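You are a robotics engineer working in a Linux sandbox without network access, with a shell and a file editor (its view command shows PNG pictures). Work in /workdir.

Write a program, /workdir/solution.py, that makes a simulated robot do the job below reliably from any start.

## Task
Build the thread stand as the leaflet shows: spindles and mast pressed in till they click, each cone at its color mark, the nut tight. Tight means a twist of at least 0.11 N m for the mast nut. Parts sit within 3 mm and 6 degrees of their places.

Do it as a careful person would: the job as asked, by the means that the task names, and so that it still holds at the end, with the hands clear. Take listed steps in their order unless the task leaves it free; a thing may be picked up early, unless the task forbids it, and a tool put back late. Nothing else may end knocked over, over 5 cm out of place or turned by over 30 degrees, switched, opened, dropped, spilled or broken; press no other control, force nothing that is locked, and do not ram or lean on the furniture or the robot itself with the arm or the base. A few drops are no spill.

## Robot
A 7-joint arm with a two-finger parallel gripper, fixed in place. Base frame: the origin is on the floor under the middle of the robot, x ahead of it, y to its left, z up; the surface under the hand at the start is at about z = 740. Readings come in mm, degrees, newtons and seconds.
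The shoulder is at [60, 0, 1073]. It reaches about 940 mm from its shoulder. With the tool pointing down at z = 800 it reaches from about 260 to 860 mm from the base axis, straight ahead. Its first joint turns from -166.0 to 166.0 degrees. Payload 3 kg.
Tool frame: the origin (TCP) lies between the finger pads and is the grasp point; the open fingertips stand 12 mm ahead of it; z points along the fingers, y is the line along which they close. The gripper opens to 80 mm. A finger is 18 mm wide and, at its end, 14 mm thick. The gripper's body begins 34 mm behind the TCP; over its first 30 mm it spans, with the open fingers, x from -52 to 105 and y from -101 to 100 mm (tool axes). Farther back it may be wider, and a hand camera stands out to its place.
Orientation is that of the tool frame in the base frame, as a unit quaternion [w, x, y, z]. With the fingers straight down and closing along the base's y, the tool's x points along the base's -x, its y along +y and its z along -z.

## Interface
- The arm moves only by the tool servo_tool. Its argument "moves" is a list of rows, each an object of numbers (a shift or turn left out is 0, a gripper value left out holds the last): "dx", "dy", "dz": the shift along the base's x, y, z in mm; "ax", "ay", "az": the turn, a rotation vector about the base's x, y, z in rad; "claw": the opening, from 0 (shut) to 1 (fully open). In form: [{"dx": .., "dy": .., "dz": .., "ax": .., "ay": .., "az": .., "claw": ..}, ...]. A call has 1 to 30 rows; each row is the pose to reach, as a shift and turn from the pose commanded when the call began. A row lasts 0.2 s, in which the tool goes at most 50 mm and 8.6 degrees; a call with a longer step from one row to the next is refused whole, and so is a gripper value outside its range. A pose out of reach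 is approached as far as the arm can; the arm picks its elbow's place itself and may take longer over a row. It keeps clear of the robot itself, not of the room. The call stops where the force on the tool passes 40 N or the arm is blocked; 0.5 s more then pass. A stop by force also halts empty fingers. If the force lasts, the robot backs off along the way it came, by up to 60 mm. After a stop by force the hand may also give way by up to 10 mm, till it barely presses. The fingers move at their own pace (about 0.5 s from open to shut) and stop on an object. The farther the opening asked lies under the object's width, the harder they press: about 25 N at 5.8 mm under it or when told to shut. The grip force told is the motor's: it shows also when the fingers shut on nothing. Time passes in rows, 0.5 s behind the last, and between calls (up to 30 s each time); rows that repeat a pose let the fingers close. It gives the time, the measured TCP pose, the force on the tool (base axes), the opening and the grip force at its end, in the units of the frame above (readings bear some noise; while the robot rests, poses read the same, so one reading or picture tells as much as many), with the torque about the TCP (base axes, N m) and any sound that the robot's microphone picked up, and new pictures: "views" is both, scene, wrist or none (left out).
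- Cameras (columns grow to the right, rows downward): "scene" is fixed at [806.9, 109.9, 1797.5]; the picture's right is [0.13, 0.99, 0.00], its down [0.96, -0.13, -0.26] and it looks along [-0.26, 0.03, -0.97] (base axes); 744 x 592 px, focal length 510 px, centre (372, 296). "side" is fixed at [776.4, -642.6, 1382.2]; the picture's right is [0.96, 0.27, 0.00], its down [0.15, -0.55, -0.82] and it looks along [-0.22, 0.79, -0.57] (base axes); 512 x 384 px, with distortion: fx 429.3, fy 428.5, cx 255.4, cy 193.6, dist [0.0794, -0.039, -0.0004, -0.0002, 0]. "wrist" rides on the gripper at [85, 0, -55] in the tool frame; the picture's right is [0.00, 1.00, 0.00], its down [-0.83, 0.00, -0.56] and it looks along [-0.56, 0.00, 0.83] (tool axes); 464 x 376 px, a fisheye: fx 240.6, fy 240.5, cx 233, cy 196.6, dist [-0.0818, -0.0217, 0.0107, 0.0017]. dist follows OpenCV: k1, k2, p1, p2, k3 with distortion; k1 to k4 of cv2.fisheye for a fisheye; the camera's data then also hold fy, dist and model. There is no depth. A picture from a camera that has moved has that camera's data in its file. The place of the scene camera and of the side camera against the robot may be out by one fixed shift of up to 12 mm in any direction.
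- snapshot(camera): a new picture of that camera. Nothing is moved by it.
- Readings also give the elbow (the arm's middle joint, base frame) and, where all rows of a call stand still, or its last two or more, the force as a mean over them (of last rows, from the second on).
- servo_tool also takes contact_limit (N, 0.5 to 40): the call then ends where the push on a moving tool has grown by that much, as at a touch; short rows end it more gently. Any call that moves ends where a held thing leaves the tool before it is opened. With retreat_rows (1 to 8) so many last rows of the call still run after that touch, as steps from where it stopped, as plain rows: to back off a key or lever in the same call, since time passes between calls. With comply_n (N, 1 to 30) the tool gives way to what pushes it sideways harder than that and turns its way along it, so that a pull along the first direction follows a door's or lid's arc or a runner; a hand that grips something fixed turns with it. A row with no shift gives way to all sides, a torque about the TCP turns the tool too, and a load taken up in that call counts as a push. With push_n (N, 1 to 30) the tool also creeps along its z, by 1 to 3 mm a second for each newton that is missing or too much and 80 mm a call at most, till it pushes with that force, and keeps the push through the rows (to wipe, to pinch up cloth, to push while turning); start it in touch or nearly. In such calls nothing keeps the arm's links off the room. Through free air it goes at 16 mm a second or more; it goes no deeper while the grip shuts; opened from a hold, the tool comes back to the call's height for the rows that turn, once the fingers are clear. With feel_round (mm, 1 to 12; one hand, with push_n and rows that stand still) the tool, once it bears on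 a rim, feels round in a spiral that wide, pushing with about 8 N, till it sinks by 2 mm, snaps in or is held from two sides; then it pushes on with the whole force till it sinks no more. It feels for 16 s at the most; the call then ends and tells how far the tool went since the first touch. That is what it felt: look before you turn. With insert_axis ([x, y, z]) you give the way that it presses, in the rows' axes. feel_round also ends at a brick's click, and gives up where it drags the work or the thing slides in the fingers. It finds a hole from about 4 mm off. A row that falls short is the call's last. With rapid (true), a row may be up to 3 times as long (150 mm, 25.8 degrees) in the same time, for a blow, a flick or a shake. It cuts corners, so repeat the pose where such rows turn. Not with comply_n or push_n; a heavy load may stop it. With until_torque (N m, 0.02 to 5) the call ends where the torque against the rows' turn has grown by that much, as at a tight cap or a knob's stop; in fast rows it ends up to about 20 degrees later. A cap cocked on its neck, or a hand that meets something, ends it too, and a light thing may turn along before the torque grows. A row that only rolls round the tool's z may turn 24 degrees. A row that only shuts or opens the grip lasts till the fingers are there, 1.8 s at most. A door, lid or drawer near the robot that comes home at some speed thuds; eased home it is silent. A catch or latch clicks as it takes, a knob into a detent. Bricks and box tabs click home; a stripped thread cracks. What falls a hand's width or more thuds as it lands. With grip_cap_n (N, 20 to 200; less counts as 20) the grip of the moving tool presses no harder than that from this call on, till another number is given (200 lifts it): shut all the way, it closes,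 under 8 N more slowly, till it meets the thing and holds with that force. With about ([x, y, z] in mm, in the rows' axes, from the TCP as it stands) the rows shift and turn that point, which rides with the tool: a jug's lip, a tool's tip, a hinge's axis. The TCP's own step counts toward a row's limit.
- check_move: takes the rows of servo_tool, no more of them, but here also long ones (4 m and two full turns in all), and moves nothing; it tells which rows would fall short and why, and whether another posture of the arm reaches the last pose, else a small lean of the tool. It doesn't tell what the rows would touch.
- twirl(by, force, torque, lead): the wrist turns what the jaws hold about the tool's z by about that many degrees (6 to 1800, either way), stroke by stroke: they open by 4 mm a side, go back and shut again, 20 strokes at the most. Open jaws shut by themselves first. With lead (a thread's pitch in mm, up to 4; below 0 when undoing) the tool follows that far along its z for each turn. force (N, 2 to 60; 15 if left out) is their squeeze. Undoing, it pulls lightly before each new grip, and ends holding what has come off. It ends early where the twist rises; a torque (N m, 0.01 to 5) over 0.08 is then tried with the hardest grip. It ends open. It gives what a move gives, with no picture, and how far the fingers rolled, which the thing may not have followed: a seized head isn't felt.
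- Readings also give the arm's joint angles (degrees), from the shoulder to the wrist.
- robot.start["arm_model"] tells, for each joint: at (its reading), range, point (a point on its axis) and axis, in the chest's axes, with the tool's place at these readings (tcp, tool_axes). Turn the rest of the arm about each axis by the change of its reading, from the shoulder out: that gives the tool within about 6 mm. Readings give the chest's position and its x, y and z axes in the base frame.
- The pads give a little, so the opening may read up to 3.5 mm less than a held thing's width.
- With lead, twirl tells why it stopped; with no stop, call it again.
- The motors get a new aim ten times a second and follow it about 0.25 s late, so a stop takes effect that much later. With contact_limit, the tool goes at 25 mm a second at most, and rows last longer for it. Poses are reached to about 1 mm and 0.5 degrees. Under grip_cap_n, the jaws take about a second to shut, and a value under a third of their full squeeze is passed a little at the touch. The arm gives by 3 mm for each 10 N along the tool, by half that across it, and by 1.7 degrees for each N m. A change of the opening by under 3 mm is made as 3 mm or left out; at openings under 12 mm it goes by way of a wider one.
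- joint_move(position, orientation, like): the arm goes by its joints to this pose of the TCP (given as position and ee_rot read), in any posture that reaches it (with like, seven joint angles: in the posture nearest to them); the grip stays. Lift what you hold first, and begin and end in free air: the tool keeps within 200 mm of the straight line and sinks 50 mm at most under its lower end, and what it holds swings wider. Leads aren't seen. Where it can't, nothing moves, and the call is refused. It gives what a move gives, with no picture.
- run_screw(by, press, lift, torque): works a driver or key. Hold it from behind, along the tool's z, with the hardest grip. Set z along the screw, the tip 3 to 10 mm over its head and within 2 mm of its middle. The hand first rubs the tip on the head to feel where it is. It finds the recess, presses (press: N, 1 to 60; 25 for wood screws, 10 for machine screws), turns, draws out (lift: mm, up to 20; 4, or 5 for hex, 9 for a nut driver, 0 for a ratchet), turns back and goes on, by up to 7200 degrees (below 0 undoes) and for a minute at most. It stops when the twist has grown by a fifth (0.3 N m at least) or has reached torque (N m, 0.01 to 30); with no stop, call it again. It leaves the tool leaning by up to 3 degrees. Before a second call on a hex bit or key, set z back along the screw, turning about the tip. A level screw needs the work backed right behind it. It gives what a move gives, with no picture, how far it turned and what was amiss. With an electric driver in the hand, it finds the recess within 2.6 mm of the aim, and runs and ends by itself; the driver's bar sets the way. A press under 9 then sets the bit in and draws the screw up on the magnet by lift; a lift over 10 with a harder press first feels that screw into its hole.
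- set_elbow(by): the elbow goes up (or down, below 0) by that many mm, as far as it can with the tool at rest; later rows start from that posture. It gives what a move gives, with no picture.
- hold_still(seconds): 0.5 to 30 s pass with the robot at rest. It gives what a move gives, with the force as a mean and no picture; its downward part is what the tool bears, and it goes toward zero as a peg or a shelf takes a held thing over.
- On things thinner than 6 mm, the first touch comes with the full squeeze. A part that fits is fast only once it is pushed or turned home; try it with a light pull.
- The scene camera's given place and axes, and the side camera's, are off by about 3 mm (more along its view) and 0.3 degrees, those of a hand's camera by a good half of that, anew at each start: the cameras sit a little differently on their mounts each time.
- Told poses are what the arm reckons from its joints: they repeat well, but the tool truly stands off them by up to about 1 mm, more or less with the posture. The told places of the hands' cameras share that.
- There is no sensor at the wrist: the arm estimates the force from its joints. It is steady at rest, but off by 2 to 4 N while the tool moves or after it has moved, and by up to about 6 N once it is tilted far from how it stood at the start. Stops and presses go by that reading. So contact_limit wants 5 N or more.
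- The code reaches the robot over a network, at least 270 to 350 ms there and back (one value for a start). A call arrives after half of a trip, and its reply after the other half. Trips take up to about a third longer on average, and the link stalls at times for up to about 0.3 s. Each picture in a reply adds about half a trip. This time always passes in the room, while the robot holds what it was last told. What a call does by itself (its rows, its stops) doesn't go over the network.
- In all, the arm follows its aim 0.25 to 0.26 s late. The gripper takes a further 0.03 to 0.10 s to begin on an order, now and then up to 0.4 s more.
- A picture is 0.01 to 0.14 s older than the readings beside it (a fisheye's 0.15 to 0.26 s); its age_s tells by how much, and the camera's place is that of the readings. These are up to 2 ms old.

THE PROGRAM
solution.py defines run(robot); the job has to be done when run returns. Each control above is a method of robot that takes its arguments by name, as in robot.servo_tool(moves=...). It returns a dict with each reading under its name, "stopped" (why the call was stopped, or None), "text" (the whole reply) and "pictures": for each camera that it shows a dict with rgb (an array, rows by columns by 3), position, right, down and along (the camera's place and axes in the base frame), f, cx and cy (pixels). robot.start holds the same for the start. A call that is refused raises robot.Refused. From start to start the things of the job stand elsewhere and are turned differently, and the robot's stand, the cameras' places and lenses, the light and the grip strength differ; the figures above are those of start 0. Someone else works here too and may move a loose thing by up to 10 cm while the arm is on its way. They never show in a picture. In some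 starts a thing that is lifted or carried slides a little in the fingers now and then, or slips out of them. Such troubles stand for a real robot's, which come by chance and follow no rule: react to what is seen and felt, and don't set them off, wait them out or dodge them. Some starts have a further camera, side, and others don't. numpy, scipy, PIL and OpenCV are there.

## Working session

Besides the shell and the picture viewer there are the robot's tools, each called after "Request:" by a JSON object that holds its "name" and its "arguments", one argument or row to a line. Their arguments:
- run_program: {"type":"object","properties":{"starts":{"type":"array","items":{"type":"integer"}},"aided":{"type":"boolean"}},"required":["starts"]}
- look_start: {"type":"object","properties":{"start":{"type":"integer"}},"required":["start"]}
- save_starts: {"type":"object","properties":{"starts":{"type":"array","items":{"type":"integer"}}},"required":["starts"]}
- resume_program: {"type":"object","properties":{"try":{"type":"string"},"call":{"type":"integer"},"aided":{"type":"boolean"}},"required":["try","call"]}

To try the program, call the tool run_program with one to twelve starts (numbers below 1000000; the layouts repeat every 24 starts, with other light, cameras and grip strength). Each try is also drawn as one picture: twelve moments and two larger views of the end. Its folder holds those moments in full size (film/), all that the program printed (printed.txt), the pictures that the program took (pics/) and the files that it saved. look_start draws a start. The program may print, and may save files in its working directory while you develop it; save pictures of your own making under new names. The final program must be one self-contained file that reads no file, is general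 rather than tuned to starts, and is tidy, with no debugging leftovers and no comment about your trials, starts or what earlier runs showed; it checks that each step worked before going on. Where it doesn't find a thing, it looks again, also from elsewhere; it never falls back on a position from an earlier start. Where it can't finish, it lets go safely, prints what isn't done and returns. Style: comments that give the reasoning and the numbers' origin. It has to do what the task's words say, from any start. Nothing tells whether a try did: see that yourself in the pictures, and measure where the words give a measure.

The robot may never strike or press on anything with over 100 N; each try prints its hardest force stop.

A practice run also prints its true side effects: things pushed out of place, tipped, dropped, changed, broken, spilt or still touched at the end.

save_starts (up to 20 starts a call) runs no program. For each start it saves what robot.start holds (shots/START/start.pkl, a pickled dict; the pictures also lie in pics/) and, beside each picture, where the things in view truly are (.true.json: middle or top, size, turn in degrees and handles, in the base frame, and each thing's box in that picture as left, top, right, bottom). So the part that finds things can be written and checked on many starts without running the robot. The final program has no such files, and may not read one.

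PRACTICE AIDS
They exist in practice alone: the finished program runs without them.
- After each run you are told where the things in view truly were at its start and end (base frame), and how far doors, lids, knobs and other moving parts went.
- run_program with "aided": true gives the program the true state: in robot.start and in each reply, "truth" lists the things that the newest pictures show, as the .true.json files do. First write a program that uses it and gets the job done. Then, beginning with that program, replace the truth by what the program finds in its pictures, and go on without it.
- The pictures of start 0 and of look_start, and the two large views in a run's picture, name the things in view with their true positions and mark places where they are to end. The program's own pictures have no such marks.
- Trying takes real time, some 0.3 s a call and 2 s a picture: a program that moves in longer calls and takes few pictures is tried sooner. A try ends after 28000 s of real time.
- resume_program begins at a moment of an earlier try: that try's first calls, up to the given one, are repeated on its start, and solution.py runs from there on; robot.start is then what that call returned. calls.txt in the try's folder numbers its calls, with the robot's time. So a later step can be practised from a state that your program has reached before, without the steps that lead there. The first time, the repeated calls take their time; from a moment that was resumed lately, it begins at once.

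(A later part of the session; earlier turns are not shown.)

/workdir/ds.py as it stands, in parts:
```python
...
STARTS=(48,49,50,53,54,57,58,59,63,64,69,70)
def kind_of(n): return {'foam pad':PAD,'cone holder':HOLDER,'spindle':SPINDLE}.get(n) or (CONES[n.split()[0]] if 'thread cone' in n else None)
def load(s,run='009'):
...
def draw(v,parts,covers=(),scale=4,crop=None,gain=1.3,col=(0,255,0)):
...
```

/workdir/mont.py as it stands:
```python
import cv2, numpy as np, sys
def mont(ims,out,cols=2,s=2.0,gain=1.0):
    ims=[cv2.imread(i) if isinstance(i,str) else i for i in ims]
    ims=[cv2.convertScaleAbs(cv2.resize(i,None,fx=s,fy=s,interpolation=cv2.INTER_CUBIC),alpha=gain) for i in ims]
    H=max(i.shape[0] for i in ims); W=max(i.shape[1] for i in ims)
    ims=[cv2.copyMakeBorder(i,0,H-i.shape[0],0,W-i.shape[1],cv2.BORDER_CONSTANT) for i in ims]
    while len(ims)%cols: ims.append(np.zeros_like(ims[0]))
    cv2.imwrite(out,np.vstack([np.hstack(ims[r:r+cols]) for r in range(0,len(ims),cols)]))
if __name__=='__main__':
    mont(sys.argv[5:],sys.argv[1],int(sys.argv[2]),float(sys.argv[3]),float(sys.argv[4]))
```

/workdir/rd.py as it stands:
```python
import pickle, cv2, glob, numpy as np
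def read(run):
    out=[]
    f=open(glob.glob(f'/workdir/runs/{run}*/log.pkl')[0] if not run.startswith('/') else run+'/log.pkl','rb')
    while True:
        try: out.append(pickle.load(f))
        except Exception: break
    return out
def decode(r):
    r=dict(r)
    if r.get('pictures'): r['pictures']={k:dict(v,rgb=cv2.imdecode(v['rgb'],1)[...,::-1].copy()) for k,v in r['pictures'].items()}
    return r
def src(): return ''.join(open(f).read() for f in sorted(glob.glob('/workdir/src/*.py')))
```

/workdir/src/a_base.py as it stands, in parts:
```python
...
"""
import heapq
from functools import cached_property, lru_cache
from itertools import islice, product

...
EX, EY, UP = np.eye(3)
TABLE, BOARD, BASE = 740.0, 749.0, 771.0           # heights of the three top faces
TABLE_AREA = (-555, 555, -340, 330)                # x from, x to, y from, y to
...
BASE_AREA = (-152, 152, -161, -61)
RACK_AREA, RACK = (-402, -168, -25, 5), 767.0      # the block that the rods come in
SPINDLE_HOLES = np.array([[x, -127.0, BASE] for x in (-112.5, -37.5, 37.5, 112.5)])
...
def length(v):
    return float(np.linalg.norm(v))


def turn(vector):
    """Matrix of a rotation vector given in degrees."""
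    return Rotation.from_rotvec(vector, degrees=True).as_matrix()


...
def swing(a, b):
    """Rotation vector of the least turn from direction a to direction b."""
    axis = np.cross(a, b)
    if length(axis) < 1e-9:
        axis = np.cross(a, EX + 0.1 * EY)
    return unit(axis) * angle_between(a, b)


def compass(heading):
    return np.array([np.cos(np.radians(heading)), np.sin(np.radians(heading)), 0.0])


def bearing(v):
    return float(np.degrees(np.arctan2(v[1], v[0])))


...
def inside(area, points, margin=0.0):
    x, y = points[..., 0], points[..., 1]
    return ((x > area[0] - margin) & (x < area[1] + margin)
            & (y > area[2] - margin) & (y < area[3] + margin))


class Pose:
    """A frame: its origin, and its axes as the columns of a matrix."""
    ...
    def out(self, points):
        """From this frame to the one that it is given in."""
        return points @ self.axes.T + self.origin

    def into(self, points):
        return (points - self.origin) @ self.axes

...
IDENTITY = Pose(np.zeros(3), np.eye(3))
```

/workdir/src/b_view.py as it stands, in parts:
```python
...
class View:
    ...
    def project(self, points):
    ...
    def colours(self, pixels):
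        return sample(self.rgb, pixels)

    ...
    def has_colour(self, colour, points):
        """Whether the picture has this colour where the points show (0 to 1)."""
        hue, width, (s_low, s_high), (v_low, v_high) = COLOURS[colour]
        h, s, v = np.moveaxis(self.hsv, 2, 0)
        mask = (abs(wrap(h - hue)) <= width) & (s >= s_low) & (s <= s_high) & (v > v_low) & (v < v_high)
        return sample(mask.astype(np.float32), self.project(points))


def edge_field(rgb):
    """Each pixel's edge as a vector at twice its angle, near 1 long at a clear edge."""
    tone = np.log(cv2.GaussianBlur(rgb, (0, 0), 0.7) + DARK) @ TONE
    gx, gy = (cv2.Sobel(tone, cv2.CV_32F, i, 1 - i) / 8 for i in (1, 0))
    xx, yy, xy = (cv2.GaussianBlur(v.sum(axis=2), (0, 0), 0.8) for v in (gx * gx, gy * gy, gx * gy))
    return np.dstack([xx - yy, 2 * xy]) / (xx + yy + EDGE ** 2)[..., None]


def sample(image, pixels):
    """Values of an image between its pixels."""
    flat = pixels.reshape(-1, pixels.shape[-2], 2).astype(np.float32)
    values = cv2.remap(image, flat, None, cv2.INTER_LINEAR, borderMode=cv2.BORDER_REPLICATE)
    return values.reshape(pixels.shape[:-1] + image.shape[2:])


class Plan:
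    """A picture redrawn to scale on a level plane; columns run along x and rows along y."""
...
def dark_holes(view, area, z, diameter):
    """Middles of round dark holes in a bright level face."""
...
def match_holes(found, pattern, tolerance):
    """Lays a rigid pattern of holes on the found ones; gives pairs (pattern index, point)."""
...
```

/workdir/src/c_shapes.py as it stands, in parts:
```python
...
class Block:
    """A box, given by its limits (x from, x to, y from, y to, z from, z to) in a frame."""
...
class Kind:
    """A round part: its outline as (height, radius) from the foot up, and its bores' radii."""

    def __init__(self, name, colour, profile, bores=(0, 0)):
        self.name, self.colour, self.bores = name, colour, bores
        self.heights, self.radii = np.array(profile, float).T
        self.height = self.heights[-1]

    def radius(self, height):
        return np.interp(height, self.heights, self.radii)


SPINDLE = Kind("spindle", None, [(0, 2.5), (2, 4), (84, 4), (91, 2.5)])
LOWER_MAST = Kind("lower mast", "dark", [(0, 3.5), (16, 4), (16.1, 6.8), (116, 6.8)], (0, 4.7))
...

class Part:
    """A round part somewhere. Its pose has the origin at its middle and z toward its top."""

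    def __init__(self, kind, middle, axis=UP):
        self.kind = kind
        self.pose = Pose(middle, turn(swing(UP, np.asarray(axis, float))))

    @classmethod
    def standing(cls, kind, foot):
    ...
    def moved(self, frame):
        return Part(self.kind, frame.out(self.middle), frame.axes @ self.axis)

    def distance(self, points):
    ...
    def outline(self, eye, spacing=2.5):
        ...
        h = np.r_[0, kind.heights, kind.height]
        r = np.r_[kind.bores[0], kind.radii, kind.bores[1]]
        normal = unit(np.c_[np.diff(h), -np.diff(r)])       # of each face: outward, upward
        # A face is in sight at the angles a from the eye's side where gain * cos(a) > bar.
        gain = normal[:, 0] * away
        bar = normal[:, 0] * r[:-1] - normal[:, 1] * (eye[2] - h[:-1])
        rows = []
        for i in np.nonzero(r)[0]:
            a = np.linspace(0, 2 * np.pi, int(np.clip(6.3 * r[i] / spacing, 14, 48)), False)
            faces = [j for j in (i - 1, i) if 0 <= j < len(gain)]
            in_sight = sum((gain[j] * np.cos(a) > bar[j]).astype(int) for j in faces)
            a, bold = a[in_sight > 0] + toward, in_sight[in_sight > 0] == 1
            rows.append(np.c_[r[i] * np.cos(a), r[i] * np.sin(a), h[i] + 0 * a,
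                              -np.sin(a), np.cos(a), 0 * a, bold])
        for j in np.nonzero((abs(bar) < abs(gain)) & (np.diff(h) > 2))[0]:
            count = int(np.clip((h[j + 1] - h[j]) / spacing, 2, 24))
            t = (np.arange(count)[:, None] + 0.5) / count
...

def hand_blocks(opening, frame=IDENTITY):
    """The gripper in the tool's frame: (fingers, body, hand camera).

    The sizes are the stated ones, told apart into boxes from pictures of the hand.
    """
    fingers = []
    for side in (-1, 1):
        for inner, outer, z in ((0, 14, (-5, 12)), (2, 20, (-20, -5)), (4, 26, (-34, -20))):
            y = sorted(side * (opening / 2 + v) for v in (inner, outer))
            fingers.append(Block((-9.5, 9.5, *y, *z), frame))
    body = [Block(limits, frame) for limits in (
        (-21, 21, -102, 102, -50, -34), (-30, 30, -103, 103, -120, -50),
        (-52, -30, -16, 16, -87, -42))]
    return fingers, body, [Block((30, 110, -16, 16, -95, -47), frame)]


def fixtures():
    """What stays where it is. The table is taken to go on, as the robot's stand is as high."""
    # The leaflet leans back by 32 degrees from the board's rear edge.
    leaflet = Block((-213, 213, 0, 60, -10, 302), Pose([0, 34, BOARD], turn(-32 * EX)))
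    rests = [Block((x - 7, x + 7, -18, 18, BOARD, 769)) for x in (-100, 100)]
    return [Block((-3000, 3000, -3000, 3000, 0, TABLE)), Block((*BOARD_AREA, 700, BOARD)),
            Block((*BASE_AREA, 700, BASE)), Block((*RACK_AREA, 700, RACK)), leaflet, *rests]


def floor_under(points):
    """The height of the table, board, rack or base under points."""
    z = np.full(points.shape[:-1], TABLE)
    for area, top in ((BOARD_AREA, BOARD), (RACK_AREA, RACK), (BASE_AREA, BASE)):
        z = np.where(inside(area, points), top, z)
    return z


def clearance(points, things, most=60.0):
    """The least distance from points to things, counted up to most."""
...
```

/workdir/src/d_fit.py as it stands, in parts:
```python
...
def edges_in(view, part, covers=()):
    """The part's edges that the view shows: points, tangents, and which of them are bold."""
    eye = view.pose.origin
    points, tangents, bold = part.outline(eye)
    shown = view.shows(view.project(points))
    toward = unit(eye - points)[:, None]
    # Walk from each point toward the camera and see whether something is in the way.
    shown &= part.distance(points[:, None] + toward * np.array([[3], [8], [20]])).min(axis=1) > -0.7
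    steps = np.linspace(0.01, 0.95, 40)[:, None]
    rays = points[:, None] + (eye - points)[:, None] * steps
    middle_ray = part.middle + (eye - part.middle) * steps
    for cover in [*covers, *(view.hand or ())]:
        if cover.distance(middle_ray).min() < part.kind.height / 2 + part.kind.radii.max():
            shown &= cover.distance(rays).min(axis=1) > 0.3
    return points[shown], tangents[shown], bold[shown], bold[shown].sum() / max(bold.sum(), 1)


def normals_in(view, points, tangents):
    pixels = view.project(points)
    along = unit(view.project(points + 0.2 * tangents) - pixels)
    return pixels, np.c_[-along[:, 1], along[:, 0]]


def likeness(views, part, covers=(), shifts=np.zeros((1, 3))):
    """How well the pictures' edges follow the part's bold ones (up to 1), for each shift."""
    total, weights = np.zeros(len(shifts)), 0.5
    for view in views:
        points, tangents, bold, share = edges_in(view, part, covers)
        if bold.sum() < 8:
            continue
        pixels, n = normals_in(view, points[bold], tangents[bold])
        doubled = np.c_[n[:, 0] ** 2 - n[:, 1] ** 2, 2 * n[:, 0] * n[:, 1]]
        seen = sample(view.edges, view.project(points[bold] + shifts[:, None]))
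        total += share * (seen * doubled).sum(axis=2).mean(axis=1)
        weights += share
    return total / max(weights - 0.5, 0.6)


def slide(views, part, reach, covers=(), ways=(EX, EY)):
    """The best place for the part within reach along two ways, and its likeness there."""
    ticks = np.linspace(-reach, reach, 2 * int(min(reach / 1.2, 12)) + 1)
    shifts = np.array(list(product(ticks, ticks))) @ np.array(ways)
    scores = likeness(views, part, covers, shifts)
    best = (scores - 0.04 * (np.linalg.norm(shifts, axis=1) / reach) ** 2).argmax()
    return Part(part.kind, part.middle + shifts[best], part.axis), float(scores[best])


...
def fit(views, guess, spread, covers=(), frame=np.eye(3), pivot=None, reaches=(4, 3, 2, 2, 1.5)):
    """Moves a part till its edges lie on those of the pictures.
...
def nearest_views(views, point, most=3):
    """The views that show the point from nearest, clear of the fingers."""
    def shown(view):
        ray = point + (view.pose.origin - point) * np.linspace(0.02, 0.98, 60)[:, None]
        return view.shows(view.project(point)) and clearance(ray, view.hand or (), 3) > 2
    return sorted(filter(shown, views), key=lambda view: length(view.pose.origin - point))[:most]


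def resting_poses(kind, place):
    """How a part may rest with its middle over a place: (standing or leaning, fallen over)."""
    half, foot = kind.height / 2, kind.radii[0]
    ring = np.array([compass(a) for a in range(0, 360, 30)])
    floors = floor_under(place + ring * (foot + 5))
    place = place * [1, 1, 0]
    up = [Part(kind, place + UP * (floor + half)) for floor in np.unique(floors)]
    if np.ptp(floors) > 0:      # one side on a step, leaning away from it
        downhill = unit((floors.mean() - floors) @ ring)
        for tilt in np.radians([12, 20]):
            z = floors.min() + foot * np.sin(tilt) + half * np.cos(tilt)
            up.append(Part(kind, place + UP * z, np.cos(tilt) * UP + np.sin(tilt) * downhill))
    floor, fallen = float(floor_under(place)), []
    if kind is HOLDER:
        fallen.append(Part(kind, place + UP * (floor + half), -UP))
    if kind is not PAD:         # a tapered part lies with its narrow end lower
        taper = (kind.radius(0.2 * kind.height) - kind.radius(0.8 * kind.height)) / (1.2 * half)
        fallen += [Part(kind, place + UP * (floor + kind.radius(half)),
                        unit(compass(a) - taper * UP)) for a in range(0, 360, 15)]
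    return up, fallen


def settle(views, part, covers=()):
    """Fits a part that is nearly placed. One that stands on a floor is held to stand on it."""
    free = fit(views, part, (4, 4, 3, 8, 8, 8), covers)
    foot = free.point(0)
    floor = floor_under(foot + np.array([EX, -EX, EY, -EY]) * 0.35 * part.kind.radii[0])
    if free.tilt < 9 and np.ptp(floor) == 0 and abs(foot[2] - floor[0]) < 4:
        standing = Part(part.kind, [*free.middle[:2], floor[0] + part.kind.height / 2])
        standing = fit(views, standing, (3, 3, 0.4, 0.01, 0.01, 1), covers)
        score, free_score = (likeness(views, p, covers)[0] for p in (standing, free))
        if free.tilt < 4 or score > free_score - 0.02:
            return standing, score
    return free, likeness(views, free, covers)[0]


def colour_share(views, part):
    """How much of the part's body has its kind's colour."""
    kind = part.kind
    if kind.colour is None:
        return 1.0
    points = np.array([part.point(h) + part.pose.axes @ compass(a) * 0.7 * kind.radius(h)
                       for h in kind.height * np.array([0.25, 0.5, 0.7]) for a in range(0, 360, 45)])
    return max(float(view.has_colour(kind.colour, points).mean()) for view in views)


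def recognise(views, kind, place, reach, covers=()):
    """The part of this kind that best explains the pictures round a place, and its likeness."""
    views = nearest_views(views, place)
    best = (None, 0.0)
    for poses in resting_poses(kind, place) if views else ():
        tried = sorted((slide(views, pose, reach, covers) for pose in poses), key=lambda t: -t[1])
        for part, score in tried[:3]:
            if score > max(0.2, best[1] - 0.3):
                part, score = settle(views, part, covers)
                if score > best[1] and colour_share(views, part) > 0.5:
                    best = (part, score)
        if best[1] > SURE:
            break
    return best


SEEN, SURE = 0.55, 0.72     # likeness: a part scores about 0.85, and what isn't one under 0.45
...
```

View /workdir/v/a.png

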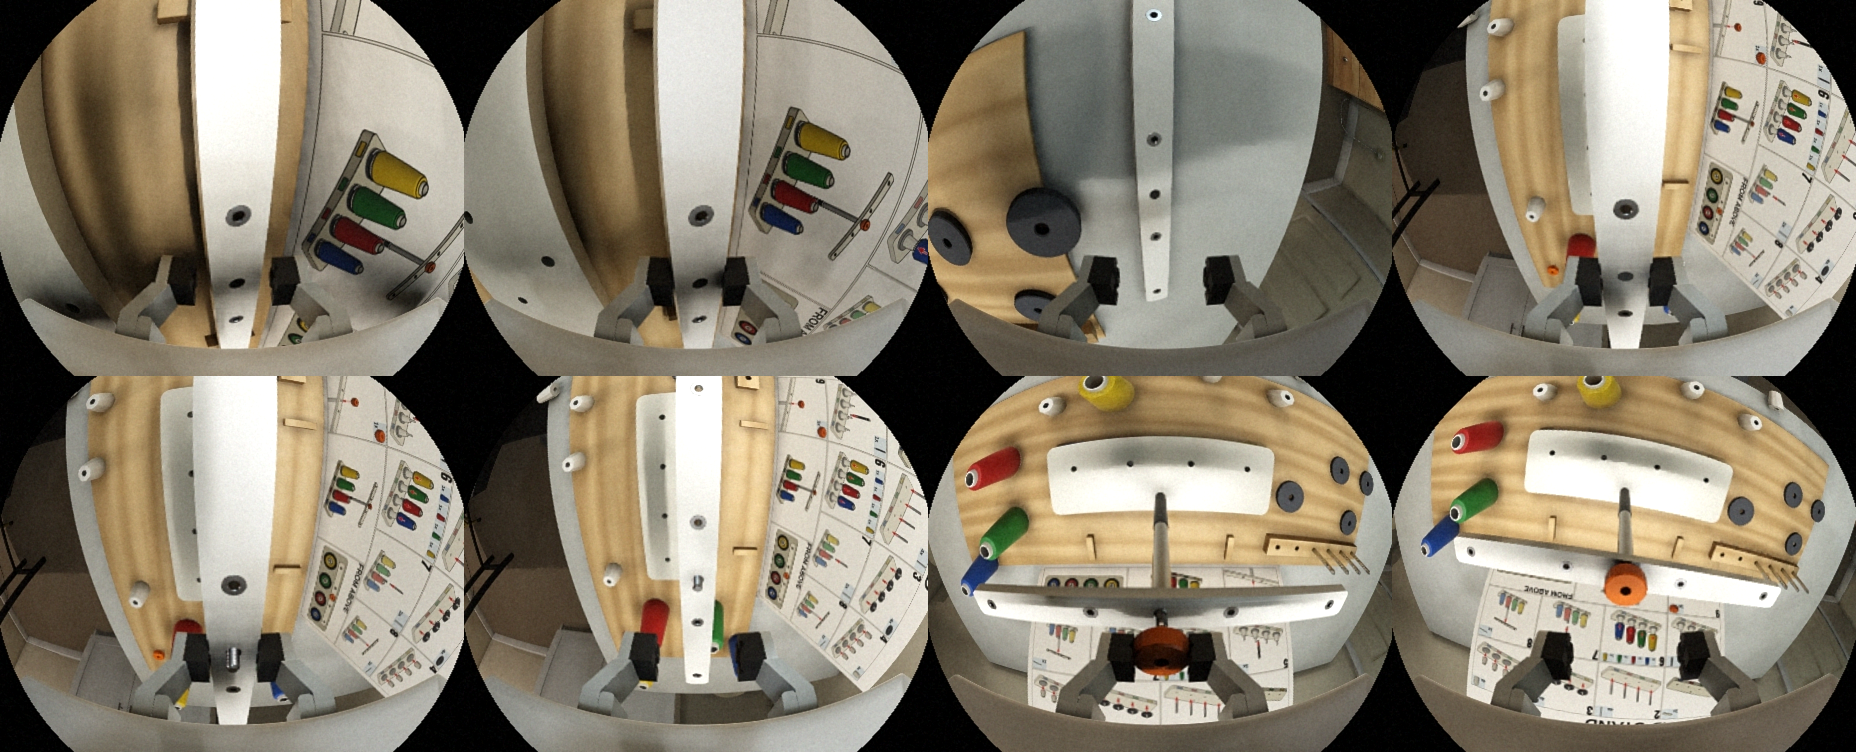

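```bash
cd /workdir && python3 - <<'E'
import re
p='src/c_shapes.py'; s=open(p).read()
s=s.replace('''    """A round part: its outline as (height, radius) from the foot up, and its bores' radii."""

    def __init__(self, name, colour, profile, bores=(0, 0)):
        self.name, self.colour, self.bores = name, colour, bores
        self.heights, self.radii = np.array(profile, float).T
        self.height = self.heights[-1]
''','''    """A sort of part.

    profile is its outline as (height, radius) from the foot up, bores are the radii of the
    holes in its foot and top, and grip is the TCP's height over its foot when it is held.
    """

    def __init__(self, name, colour, profile, bores, grip):
        self.name, self.colour, self.bores, self.grip = name, colour, bores, grip
        self.heights, self.radii = np.array(profile, float).T
        self.height, self.width = self.heights[-1], 2 * self.radii.max()
        self.rod = self.height > 4 * self.width     # can stand only in a hole
''')
a=s.index('SPINDLE = Kind('); b=s.index('class Part:')
s=s[:a]+'''# Parts are held near their tops, so that the hand's body stays over their neighbours. The
# nut's grip keeps the fingertips 4 mm over its foot, clear of the bar while it is turned.
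SPINDLE = Kind("spindle", None, [(0, 2.5), (2, 4), (84, 4), (91, 2.5)], (0, 0), 80)
LOWER_MAST = Kind("lower mast", "dark", [(0, 3.5), (16, 4), (16.1, 6.8), (116, 6.8)], (0, 4.7), 105)
UPPER_MAST = Kind("upper mast", None, [(0, 3.5), (16, 4), (16.1, 5.9), (116, 5.9), (116.1, 3),
                                       (132.5, 3)], (0, 0), 105)
PAD = Kind("foam pad", "dark", [(0, 26), (8, 26)], (5.2, 5.2), 12)
HOLDER = Kind("cone holder", "white", [(0, 16.4), (37.8, 11.3)], (4.1, 4.1), 29)
NUT = Kind("nut", "orange", [(0, 12.5), (16, 12.5)], (2.9, 2.9), 16)
BAR = Kind("guide bar", "white", [(0, 11), (8, 11)], (3.5, 3.5), 9)
CONES = {colour: Kind(colour + " cone", colour, [(0, 27.9), (94.6, 19.5), (99, 12), (106, 11.2)],
                      (17, 8.6), 87) for colour in ("red", "yellow", "green", "blue")}


'''+s[b:]
s=s.replace('''        self.pose = Pose(middle, turn(swing(UP, np.asarray(axis, float))))
''','''        self.pose = Pose(middle, turn(swing(UP, np.asarray(axis, float))))
        self.extent = np.hypot(kind.height, kind.width) / 2
''')
s=s.replace('''        return Part(self.kind, frame.out(self.middle), frame.axes @ self.axis)
''','''        other = copy(self)
        other.pose = frame @ self.pose
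        return other

    def shifted(self, by):
        return self.moved(IDENTITY.shifted(by))
''')
s=s.replace('''def hand_blocks(''','''class Bar(Part):
    """The guide bar, 260 by 22 by 8 mm. Its pose has x along it."""

    BLOCK = Block((-130, 130, -11, 11, -4, 4))
    HOLES = np.array([[x, 0.0, 4.0] for x in (0, -112.5, -37.5, 37.5, 112.5)])
    RADII = (3.5, 2.3, 2.3, 2.3, 2.3)       # the hole for the stud, and the thread eyes

    def __init__(self, middle, heading=0.0):
        super().__init__(BAR, middle)
        self.pose, self.extent = Pose(middle, turn(UP * heading)), 130.0

    def distance(self, points):
        return self.BLOCK.distance(self.pose.into(points))

    def skin(self, spacing):
        return self.pose.out(self.BLOCK.skin(spacing))

    def outline(self, eye, spacing=5.0):
        eye, half, rows = self.pose.into(eye), self.BLOCK.half, []
        for along, side, level in product((0, 1), (-1, 1), (-1, 1)):
            in_sight = int(side * eye[1 - along] > half[1 - along]) + int(level * eye[2] > half[2])
            for t in np.arange(5 - half[along], half[along] - 4.9, spacing / (1 + 2 * along)):
                point = half * [side, side, level]
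                point[along] = t
                rows += [np.r_[point, np.eye(3)[along], in_sight == 1]] * (in_sight > 0)
        for hole, radius in zip(self.HOLES * [1, 1, np.sign(eye[2])], self.RADII):
            rows += [np.r_[hole + radius * compass(a), compass(a + 90), 1] for a in range(0, 360, 24)]
        rows = np.array(rows)
        return self.pose.out(rows[:, :3]), rows[:, 3:6] @ self.pose.axes.T, rows[:, 6] > 0


def hand_blocks(''')
s=s.replace("Block((x - 7, x + 7, -18, 18, BOARD, 769)) for x in (-100, 100)","Block((x - 5, x + 5, -20, 20, BOARD, 765)) for x in (-100, 100)")
open(p,'w').write(s)

p='src/a_base.py'; s=open(p).read()
s=s.replace("import heapq\n","import heapq\nfrom copy import copy\n").replace("import islice, product","import islice, permutations, product")
open(p,'w').write(s)

p='src/d_fit.py'; s=open(p).read()
s=s.replace("< part.kind.height / 2 + part.kind.radii.max():","< part.extent + 5:")
s=s.replace('''    """The best place for the part within reach along two ways, and its likeness there."""
    ticks = np.linspace(-reach, reach, 2 * int(min(reach / 1.2, 12)) + 1)
    shifts = np.array(list(product(ticks, ticks))) @ np.array(ways)
''','''    """The best place for the part within reach along the ways, and its likeness there."""
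    ticks = np.linspace(-reach, reach, 2 * int(min(reach / 1.2, 12) if len(ways) > 1 else 2 * reach) + 1)
    shifts = np.array(list(product(ticks, repeat=len(ways)))) @ np.array(ways)
''')
s=s.replace("return Part(part.kind, part.middle + shifts[best], part.axis), float(scores[best])","return part.shifted(shifts[best]), float(scores[best])")
a=s.index('def settle(');
s=s[:a]+'''def settle(views, part, covers=()):
    """Fits a part that is nearly placed, held to stand where it seems to. Gives its likeness."""
    if part.kind.rod and part.tilt < 10:        # on the bottom of a hole, with a little play
        part = fit(views, part, (1.5, 1.5, 0.3, 0.7, 0.7, 1), covers, pivot=part.point(0))
        return part, likeness(views, part, covers)[0]
    free = fit(views, part, (4, 4, 3, 8, 8, 8), covers)
    free_score, foot = likeness(views, free, covers)[0], free.point(0)
    floor = floor_under(foot + np.array([EX, -EX, EY, -EY]) * 0.35 * part.kind.radii[0])
    if free.tilt < 9 and np.ptp(floor) == 0 and abs(foot[2] - floor[0]) < 4:
        standing = copy(free)
        standing.pose = Pose([*free.middle[:2], floor[0] + part.kind.height / 2],
                             turn(swing(free.axis, UP)) @ free.pose.axes)
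        standing = fit(views, standing, (3, 3, 0.6, 0.01, 0.01, 3), covers)
        score = likeness(views, standing, covers)[0]
        if free.tilt < 4 or score > free_score - 0.03:
            return standing, score
    return free, free_score


def colour_share(views, part):
    """How much of the part's body has its kind's colour."""
    kind = part.kind
    if kind.colour is None:
        return 1.0
    points = np.array([part.point(h) + part.pose.axes @ compass(a) * 0.7 * kind.radius(h)
                       for h in kind.height * np.array([0.25, 0.5, 0.7]) for a in range(0, 360, 45)])
    return max(float(view.has_colour(kind.colour, points).mean()) for view in views)


SEEN, SURE = 0.55, 0.72     # likeness: a part scores about 0.85, and what isn't one under 0.45


def recognise(views, kind, place, reach, covers=(), fallen_too=True):
    """The part of this kind that best explains the pictures round a place, and its likeness."""
    views = nearest_views(views, place)
    best = (None, 0.0)
    for poses in resting_poses(kind, place)[:1 + fallen_too] if views else ():
        tried = sorted((slide(views, pose, reach, covers) for pose in poses), key=lambda t: -t[1])
        for part, score in tried[:3]:
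            if score > max(0.2, best[1] - 0.3):
                part, score = settle(views, part, covers)
                if score > best[1] and colour_share(views, part) > 0.5:
                    best = (part, score)
        if best[1] > SURE:
            break
    return best


def likely_places(views, kind, area):
    """Yields places where the kind's colour gathers, the likeliest first."""
    step = 3.0
    heights = (15, 80) if kind in CONES.values() else (min(kind.height, kind.width) / 2,)
    total = weights = 0
    for view, height in product(views, heights):
        plan = Plan(view, area, BOARD + height, step)
        sign = view.has_colour(kind.colour, plan.points)
        if kind.colour == "white":
            # The table and base are pale, too, but a part has edges running all ways round it.
            edges = edge_field(plan.rgb)
            every_way = (cv2.GaussianBlur(np.linalg.norm(edges, axis=2), (0, 0), 4.5)
                         - np.linalg.norm(cv2.GaussianBlur(edges, (0, 0), 4.5), axis=2))
            sign = cv2.blur(sign, (7, 7)) * every_way * 3
        elif kind.colour == "dark":     # so is the floor beyond the table
            sign = sign * inside(TABLE_AREA, plan.points, -12)
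        weight = plan.valid / np.linalg.norm(plan.points - view.pose.origin, axis=2) ** 3
        if view.hand:       # the lower third of the hand camera's picture is full of fingers
            weight = weight * (view.project(plan.points)[..., 1] < 0.66 * len(view.rgb))
        total, weights = total + weight * sign, weights + weight
    sign = cv2.GaussianBlur(total / (weights + 1e-12), (0, 0), kind.width / 4 / step)
    sign[inside(LEAFLET_AREA, plan.points)] = 0     # it shows pictures of the parts
    while sign.max() > 0.15:
        row, column = np.unravel_index(sign.argmax(), sign.shape)
        cv2.circle(sign, (int(column), int(row)), int(max(20, kind.width / 2) / step), 0, -1)
        yield plan.point(column, row) * [1, 1, 0] + UP * (BOARD + 10)


def discover(views, kind, area, known, wanted):
    """Parts of a kind in an area that aren't among the known things; stops at so many."""
    if kind is BAR:
        return find_bar(views, area, known)
    found = []
    places = list(islice(likely_places(views, kind, area), 60))
    # First the quick test for standing parts, then the slow one for any pose.
    for fallen_too, least, tries in ((False, SURE, 45), (True, SEEN, 16)):
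        free = (place for place in places if len(found) < wanted and clearance(
            place + np.outer((-8, 0, 15), UP), known + found, 5) > 4)
        for place in islice(free, tries):
            part, score = recognise(views, kind, place, 12, known + found, fallen_too)
            if score > least and clearance(part.middle[None], known + found, 9) > 3:
                found.append(part)
    return found


def find_bar(views, area, covers):
    """The bar, found by its row of holes, as a list of one or none."""
    best = ([], SEEN)
    for view, z in product(views, (TABLE + 8, BOARD + 8, BOARD + 20)):
        holes = dark_holes(view, area, z, 5.5)
        pairs = match_holes(holes[~inside(LEAFLET_AREA, holes)][:40], Bar.HOLES, 2.5)
        if len(pairs) >= 3:
            along = Bar.HOLES[[i for i, _ in pairs], 0]
            way, middle = np.polyfit(along, np.array([point for _, point in pairs]), 1)
            bar, score = settle(nearest_views(views, middle) or [view],
                                Bar(middle - 4 * UP, bearing(way)), covers)
            if score > best[1]:
                best = ([bar], score)
    return best[0]
'''
open(p,'w').write(s)
p='src/a_base.py'; s=open(p).read()
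s=s.replace('''RACK_AREA, RACK =''','''LEAFLET_AREA = (-225, 225, 28, 330)
RACK_AREA, RACK =''')
open(p,'w').write(s)
E
cat > t.py <<'E'
from ds import *
import time,sys
import ds
from multiprocessing import Pool
orig=ds.recognise
LOG=[]
def rec(views,kind,place,reach,covers=(),f=True):
    p,s=orig(views,kind,place,reach,covers,f); LOG.append((kind,place,p,s,f)); return p,s
ds.recognise=rec
def one(s):
    V=load(s); S=[v for v in V if v.name in('survey','marks')]; t=time.process_time(); known=fixtures()[2:]+[Part.standing(SPINDLE,[x,-10,749]) for x in (-385,-345,-305,-265)]+[Part.standing(LOWER_MAST,[-225,-10,751]),Part.standing(UPPER_MAST,[-185,-10,751])]
    T={(t['name'],tuple(t['centre'])):t for v in S for t in v.truth}; o=[]; LOG.clear()
    B=discover([v for v in V if v.name=='bar'],BAR,(-200,200,-100,40),known,1); o.append((B[0].middle.round(1).tolist(),round(B[0].tilt,1),round(bearing(B[0].pose.axes[:,0]),1),round(float(likeness([v for v in V if v.name=='bar'],B[0])[0]),2)) if B else 'NO BAR'); known+=B
    for kind,n in [(c,1) for c in CONES.values()]+[(PAD,4),(NUT,1),(HOLDER,4)]:
        F=discover(S,kind,(-520,520,-365,110),known,n); known+=F
        if len(F)<n: o.append(f'MISSING {kind.name} {n-len(F)}')
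        for p in F:
            if kind is NUT: continue
            tt=min([t for t in T.values() if kind_of(t['name']) is kind],key=lambda t:length(t['at']-p.middle)); e=length(tt['at']-p.middle)
            if e>3.5 or abs(tt['tilt']-p.tilt)>5: o.append(f"{kind.name[-4:]} e{e:.1f} T{p.tilt:.0f}/{tt['tilt']}")
    return (s,f'{time.process_time()-t:.1f}s',o,'n',len(LOG),'mid',[(l[0].name[-3:],round(float(l[3]),2),l[4]) for l in LOG if .45<l[3]<=SURE])
for r in Pool(4).map(one,STARTS): print(*r)
E
nproc; export OMP_NUM_THREADS=1; time python3 t.py
```

```text
2
48 11.5s [([-0.2, 0.5, 765.4], 9.6, -0.1, 0.87), 'cone e5.6 T3/0'] n 55 mid [('der', 0.69, False), ('der', 0.54, False)]
49 12.2s [([-0.1, 0.2, 765.4], 9.5, -0.1, 0.88)] n 56 mid [('der', 0.69, False), ('der', 0.69, False), ('der', 0.69, True), ('der', 0.68, True)]
50 11.4s [([-0.2, 0.2, 765.2], 4.9, 0.1, 0.87)] n 55 mid [('der', 0.71, True)]
53 17.9s [([-0.2, 0.3, 765.1], 10.1, 0.0, 0.88)] n 95 mid [('pad', 0.7, False), ('pad', 0.56, False), ('pad', 0.58, False), ('pad', 0.7, True), ('der', 0.71, False), ('der', 0.67, True)]
54 12.5s [([0.4, -0.3, 765.5], 1.2, 0.2, 0.84), 'lder e2.2 T90/97', 'lder e2.8 T15/20'] n 56 mid [('der', 0.55, False), ('der', 0.56, False), ('der', 0.62, False), ('der', 0.59, True), ('der', 0.55, True)]
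57 10.9s [([0.1, 0.1, 765.5], 5.0, 0.1, 0.87)] n 55 mid [('der', 0.64, False), ('der', 0.51, False), ('der', 0.64, False), ('der', 0.64, False), ('der', 0.64, True)]
58 7.5s [([0.2, -0.1, 765.3], 4.7, -0.0, 0.88)] n 21 mid [('der', 0.46, False)]
59 26.5s [([-0.3, 0.4, 765.2], 10.4, -0.1, 0.87), 'MISSING cone holder 1', 'lder e3.4 T9/21', 'lder e2.7 T12/19'] n 100 mid [('pad', 0.71, False), ('pad', 0.65, False), ('pad', 0.71, True), ('der', 0.62, False), ('der', 0.57, False), ('der', 0.7, False), ('der', 0.7, False), ('der', 0.63, False), ('der', 0.7, False), ('der', 0.68, False), ('der', 0.62, True), ('der', 0.57, True), ('der', 0.46, True), ('der', 0.55, True), ('der', 0.55, True)]
63 10.0s [([-0.4, 0.2, 765.4], 0.4, 0.1, 0.87), 'lder e3.6 T10/19'] n 55 mid [('der', 0.6, False), ('der', 0.58, False), ('der', 0.67, False), ('der', 0.58, False), ('der', 0.52, False), ('der', 0.6, True)]
64 14.1s [([-0.4, 0.1, 765.3], 4.2, -0.0, 0.88)] n 62 mid [('pad', 0.68, False), ('pad', 0.68, False), ('pad', 0.68, False), ('pad', 0.68, True)]
69 23.9s [([-0.0, -0.1, 765.9], 1.3, 0.2, 0.86), 'MISSING cone holder 1'] n 84 mid [('one', 0.68, False), ('one', 0.67, False), ('one', 0.68, False), ('one', 0.58, False), ('one', 0.68, True), ('der', 0.52, False), ('der', 0.52, False), ('der', 0.52, False), ('der', 0.52, True), ('der', 0.52, True), ('der', 0.46, True)]
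70 23.9s [([0.6, 0.5, 765.5], 10.6, 0.1, 0.87), 'MISSING cone holder 1'] n 98 mid [('pad', 0.7, False), ('pad', 0.7, False), ('pad', 0.65, False), ('pad', 0.7, False), ('pad', 0.7, True), ('der', 0.52, False), ('der', 0.52, False), ('der', 0.52, False), ('der', 0.55, False), ('der', 0.52, False), ('der', 0.68, True), ('der', 0.52, True), ('der', 0.52, True)]
real	1m44.269s
user	3m9.267s
sys	0m1.478s
```

```bash
cd /workdir && export OMP_NUM_THREADS=1; cat > t2.py <<'E'
from ds import *
ims=[]
for s in (59,69,70):
    V=load(s); S=[v for v in V if v.name in('survey','marks')]
    for t in {(t['name'],tuple(t['centre'])):t for v in S for t in v.truth}.values():
        if 'holder' not in t['name']: continue
        p,sc=recognise(S,HOLDER,t['at'],12)
        pl=list(islice(likely_places(S,HOLDER,(-520,520,-365,110)),60)); d=[length((q-t['at'])[:2]) for q in pl]
        print(s,t['at'],t['tilt'],round(sc,2),p and (round(length(p.middle-t['at']),1),round(p.tilt)),np.argmin(d),round(min(d)))
        if sc<0.7 and p: ims+=[draw(v,[p],crop=110) for v in nearest_views(S,t['at'])]
mont(ims,'v/a.png',6,1.0)
E
python3 t2.py
```

```text
59 [-328.9 -301.1  763. ] 21 0.7 (1.4, 17) 0 7
59 [-121.9 -304.   763. ] 19 0.68 (1.2, 17) 1 6
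59 [ 168.1 -304.8  763. ] 19 0.63 (0.6, 17) 2 6
59 [  66.1 -220.9  768. ] 0 0.79 (0.3, 0) 5 3
69 [-403.2 -116.9  768. ] 0 0.52 (0.2, 1) 2 7
69 [ -74.2 -242.9  768. ] 0 0.84 (0.2, 0) 6 3
69 [  28.8 -272.9  768. ] 0 0.85 (0.2, 0) 1 2
69 [ 155.8 -222.9  768. ] 0 0.83 (0.4, 0) 4 1
70 [-409.8 -239.5  768. ] 0 0.52 (1.3, 2) 1 9
70 [-152.5 -246.9  768. ] 0 0.8 (0.4, 0) 22 5
70 [-234.6 -331.6  754. ] 97 0.68 (0.6, 93) 0 9
70 [  73.1 -221.1  768. ] 0 0.77 (0.5, 0) 8 3
```

View /workdir/v/a.png

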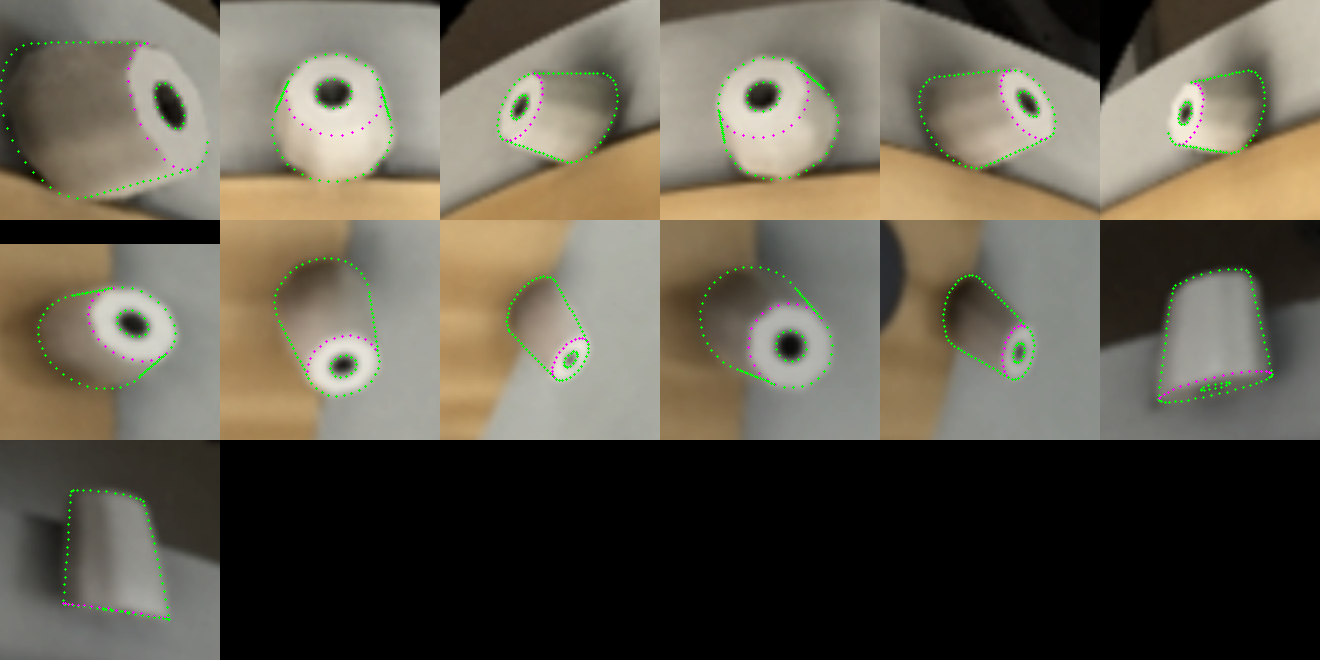

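```bash
cd /workdir && export OMP_NUM_THREADS=1; python3 - <<'E'
p='src/d_fit.py'; s=open(p).read()
a=s.index('def likeness('); b=s.index('def slide(')
s=s[:a]+'''def likeness(views, part, covers=(), shifts=np.zeros((1, 3))):
    """How well the pictures' edges follow the part's (up to 1), for each shift.

    Creases count only where they help, as the light may leave them unseen.
    """
    total, weights = np.zeros(len(shifts)), 0.0
    for view in views:
        points, tangents, bold, share = edges_in(view, part, covers)
        if bold.sum() < 8:
            continue
        _, n = normals_in(view, points, tangents)
        doubled = np.c_[n[:, 0] ** 2 - n[:, 1] ** 2, 2 * n[:, 0] * n[:, 1]]
        match = (sample(view.edges, view.project(points + shifts[:, None])) * doubled).sum(axis=2)
        total += share * np.maximum(match[:, bold].mean(axis=1), match.mean(axis=1))
        weights += share
    return total / max(weights, 0.6)


'''+s[b:]
s=s.replace("floors = floor_under(place + ring * (foot + 5))","floors = floor_under(place + ring * (foot + 15))")
s=s.replace("ring = np.array([compass(a) for a in range(0, 360, 30)])","ring = np.array([compass(a) for a in range(0, 360, 15)])")
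a=s.index("    found = []\n    places = list"); b=s.index("def find_bar")
s=s[:a]+'''    found, doubtful = [], []
    places = list(islice(likely_places(views, kind, area), 60))

    def keep(part):
        if len(found) < wanted and clearance(part.middle[None], known + found, 9) > 3:
            found.append(part)

    # First the quick test for standing parts, then the slow one for any pose.
    for fallen_too, enough, tries in ((False, SURE, 45), (True, SEEN + 0.08, 16)):
        free = (place for place in places if len(found) < wanted and clearance(
            place + np.outer((-8, 0, 15), UP), known + found, 5) > 4)
        for place in islice(free, tries):
            part, score = recognise(views, kind, place, 12, known + found, fallen_too)
            if score > enough:
                keep(part)
            elif score > SEEN - 0.05:       # the close look before the grip will tell
                doubtful.append((score, part))
    for _, part in sorted(doubtful, key=lambda pair: -pair[0]):
        keep(part)
    return found


'''+s[b:]
s=s.replace('''    free = fit(views, part, (4, 4, 3, 8, 8, 8), covers)
''','''    if part.kind is BAR:        # too narrow to show its roll
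        part = fit(views, part, (4, 4, 3, 0.1, 2, 5), covers, part.pose.axes)
        return part, likeness(views, part, covers)[0]
    free = fit(views, part, (4, 4, 3, 8, 8, 8), covers)
''')
open(p,'w').write(s)
p='src/c_shapes.py'; s=open(p).read()
s=s.replace("int(np.clip(6.3 * r[i] / spacing, 14, 48))","int(np.clip(6.3 * r[i] / spacing, 24, 48))")
open(p,'w').write(s)
E
cat > t2.py <<'E'
from ds import *
for s in (48,59,69,70):
    V=load(s); S=[v for v in V if v.name in('survey',)]; o=[]
    for v,pt,d in ((S[4],(-405,-150),EX),(S[5],(-405,-60),EX),(S[1],(405,-250),EX),(S[2],(60,-285),EY),(S[5],(-330,35),EY),(S[0],(300,35),EY)):
        t=np.arange(-14,14,.25); pts=np.array([*pt,749.])+t[:,None]*d
        c=np.mean([v.colours(v.project(pts+k*np.cross(UP,d))) for k in range(-10,11,2)],axis=0); w=(c[:,0]-c[:,2])/(c[:,0]+c[:,2]); i=abs(w[4:]-w[:-4]).argmax()+2
        o.append(round(pts[i]@d,1))
    print(s,o)
E
python3 t2.py; sed -i 's/Pool(4)/Pool(2)/' t.py; time python3 t.py | cut -c1-330
```

```text
48 [np.float64(-402.2), np.float64(-409.2), np.float64(409.8), np.float64(-285.8), np.float64(35.0), np.float64(32.0)]
59 [np.float64(-409.5), np.float64(-409.8), np.float64(409.2), np.float64(-286.0), np.float64(25.2), np.float64(34.0)]
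69 [np.float64(-409.8), np.float64(-409.5), np.float64(409.8), np.float64(-285.8), np.float64(34.5), np.float64(32.5)]
70 [np.float64(-409.0), np.float64(-408.8), np.float64(409.8), np.float64(-286.2), np.float64(34.2), np.float64(32.2)]
48 13.4s [([-0.1, 0.1, 765.7], 0.0, 0.1, 0.9), 'cone e5.8 T3/0'] n 55 mid [('der', 0.69, False), ('der', 0.51, False)]
49 15.3s [([-0.1, 0.1, 765.4], 0.0, -0.0, 0.91)] n 61 mid [('nut', 0.71, False), ('nut', 0.71, False), ('nut', 0.71, True), ('der', 0.7, False), ('der', 0.7, False), ('der', 0.7, True), ('der', 0.67, True)]
50 12.5s [([-0.2, 0.2, 765.1], 0.0, 0.1, 0.9)] n 55 mid [('der', 0.68, True)]
53 21.0s [([-0.2, -0.0, 765.3], 0.1, 0.0, 0.91), 'lder e0.9 T91/97'] n 95 mid [('pad', 0.68, False), ('pad', 0.56, False), ('pad', 0.46, False), ('pad', 0.52, False), ('pad', 0.68, True), ('der', 0.53, False), ('der', 0.65, True)]
54 25.3s [([0.4, -0.6, 765.7], 0.2, 0.2, 0.86), 'lder e2.5 T90/97'] n 70 mid [('der', 0.65, False), ('der', 0.65, False), ('der', 0.65, False), ('der', 0.58, True), ('der', 0.65, True), ('der', 0.62, True), ('der', 0.5, True), ('der', 0.49, True), ('der', 0.5, True), ('der', 0.5, True), ('der', 0.53, True), ('der', 0.54, True)]
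57 13.2s [([-0.0, 0.1, 765.4], 0.0, 0.1, 0.9)] n 55 mid [('der', 0.67, False), ('der', 0.67, False), ('der', 0.67, False), ('der', 0.67, True)]
58 8.0s [([0.2, 0.0, 765.1], 0.0, -0.0, 0.9)] n 20 mid []
59 22.1s [([-0.2, 0.1, 765.5], 0.1, 0.0, 0.9)] n 87 mid [('pad', 0.69, False), ('pad', 0.63, False), ('pad', 0.69, True), ('der', 0.71, False), ('der', 0.69, False), ('der', 0.65, False), ('der', 0.69, False), ('der', 0.69, False), ('der', 0.71, False), ('der', 0.71, False), ('der', 0.65, False), ('der', 0.71, False), ('der', 0.
63 12.5s [([-0.4, 0.3, 765.4], 0.0, 0.1, 0.89)] n 55 mid [('der', 0.7, False), ('der', 0.7, False), ('der', 0.7, False), ('der', 0.57, False), ('der', 0.49, False), ('der', 0.7, True)]
64 23.3s [([-0.4, 0.1, 765.3], 0.1, -0.0, 0.9)] n 75 mid [('one', 0.72, False), ('one', 0.72, False), ('one', 0.49, True), ('one', 0.72, True), ('pad', 0.63, False), ('pad', 0.64, False), ('pad', 0.64, False), ('pad', 0.63, True), ('der', 0.54, False)]
69 28.6s [([0.0, -0.2, 766.0], 0.1, 0.2, 0.86)] n 84 mid [('one', 0.69, False), ('one', 0.67, False), ('one', 0.69, False), ('one', 0.57, False), ('one', 0.69, True), ('der', 0.58, False), ('der', 0.58, False), ('der', 0.58, False), ('der', 0.58, True), ('der', 0.49, True), ('der', 0.51, True), ('der', 0.58, True), ('der', 0.47,
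70 32.4s [([0.2, 0.4, 765.4], 0.0, -0.0, 0.91)] n 98 mid [('pad', 0.68, False), ('pad', 0.66, False), ('pad', 0.6, False), ('pad', 0.68, False), ('pad', 0.68, True), ('der', 0.57, False), ('der', 0.57, False), ('der', 0.57, False), ('der', 0.46, False), ('der', 0.57, False), ('der', 0.48, False), ('der', 0.66, True), ('der', 0.5
real	2m19.489s
user	3m54.533s
sys	0m1.174s
```

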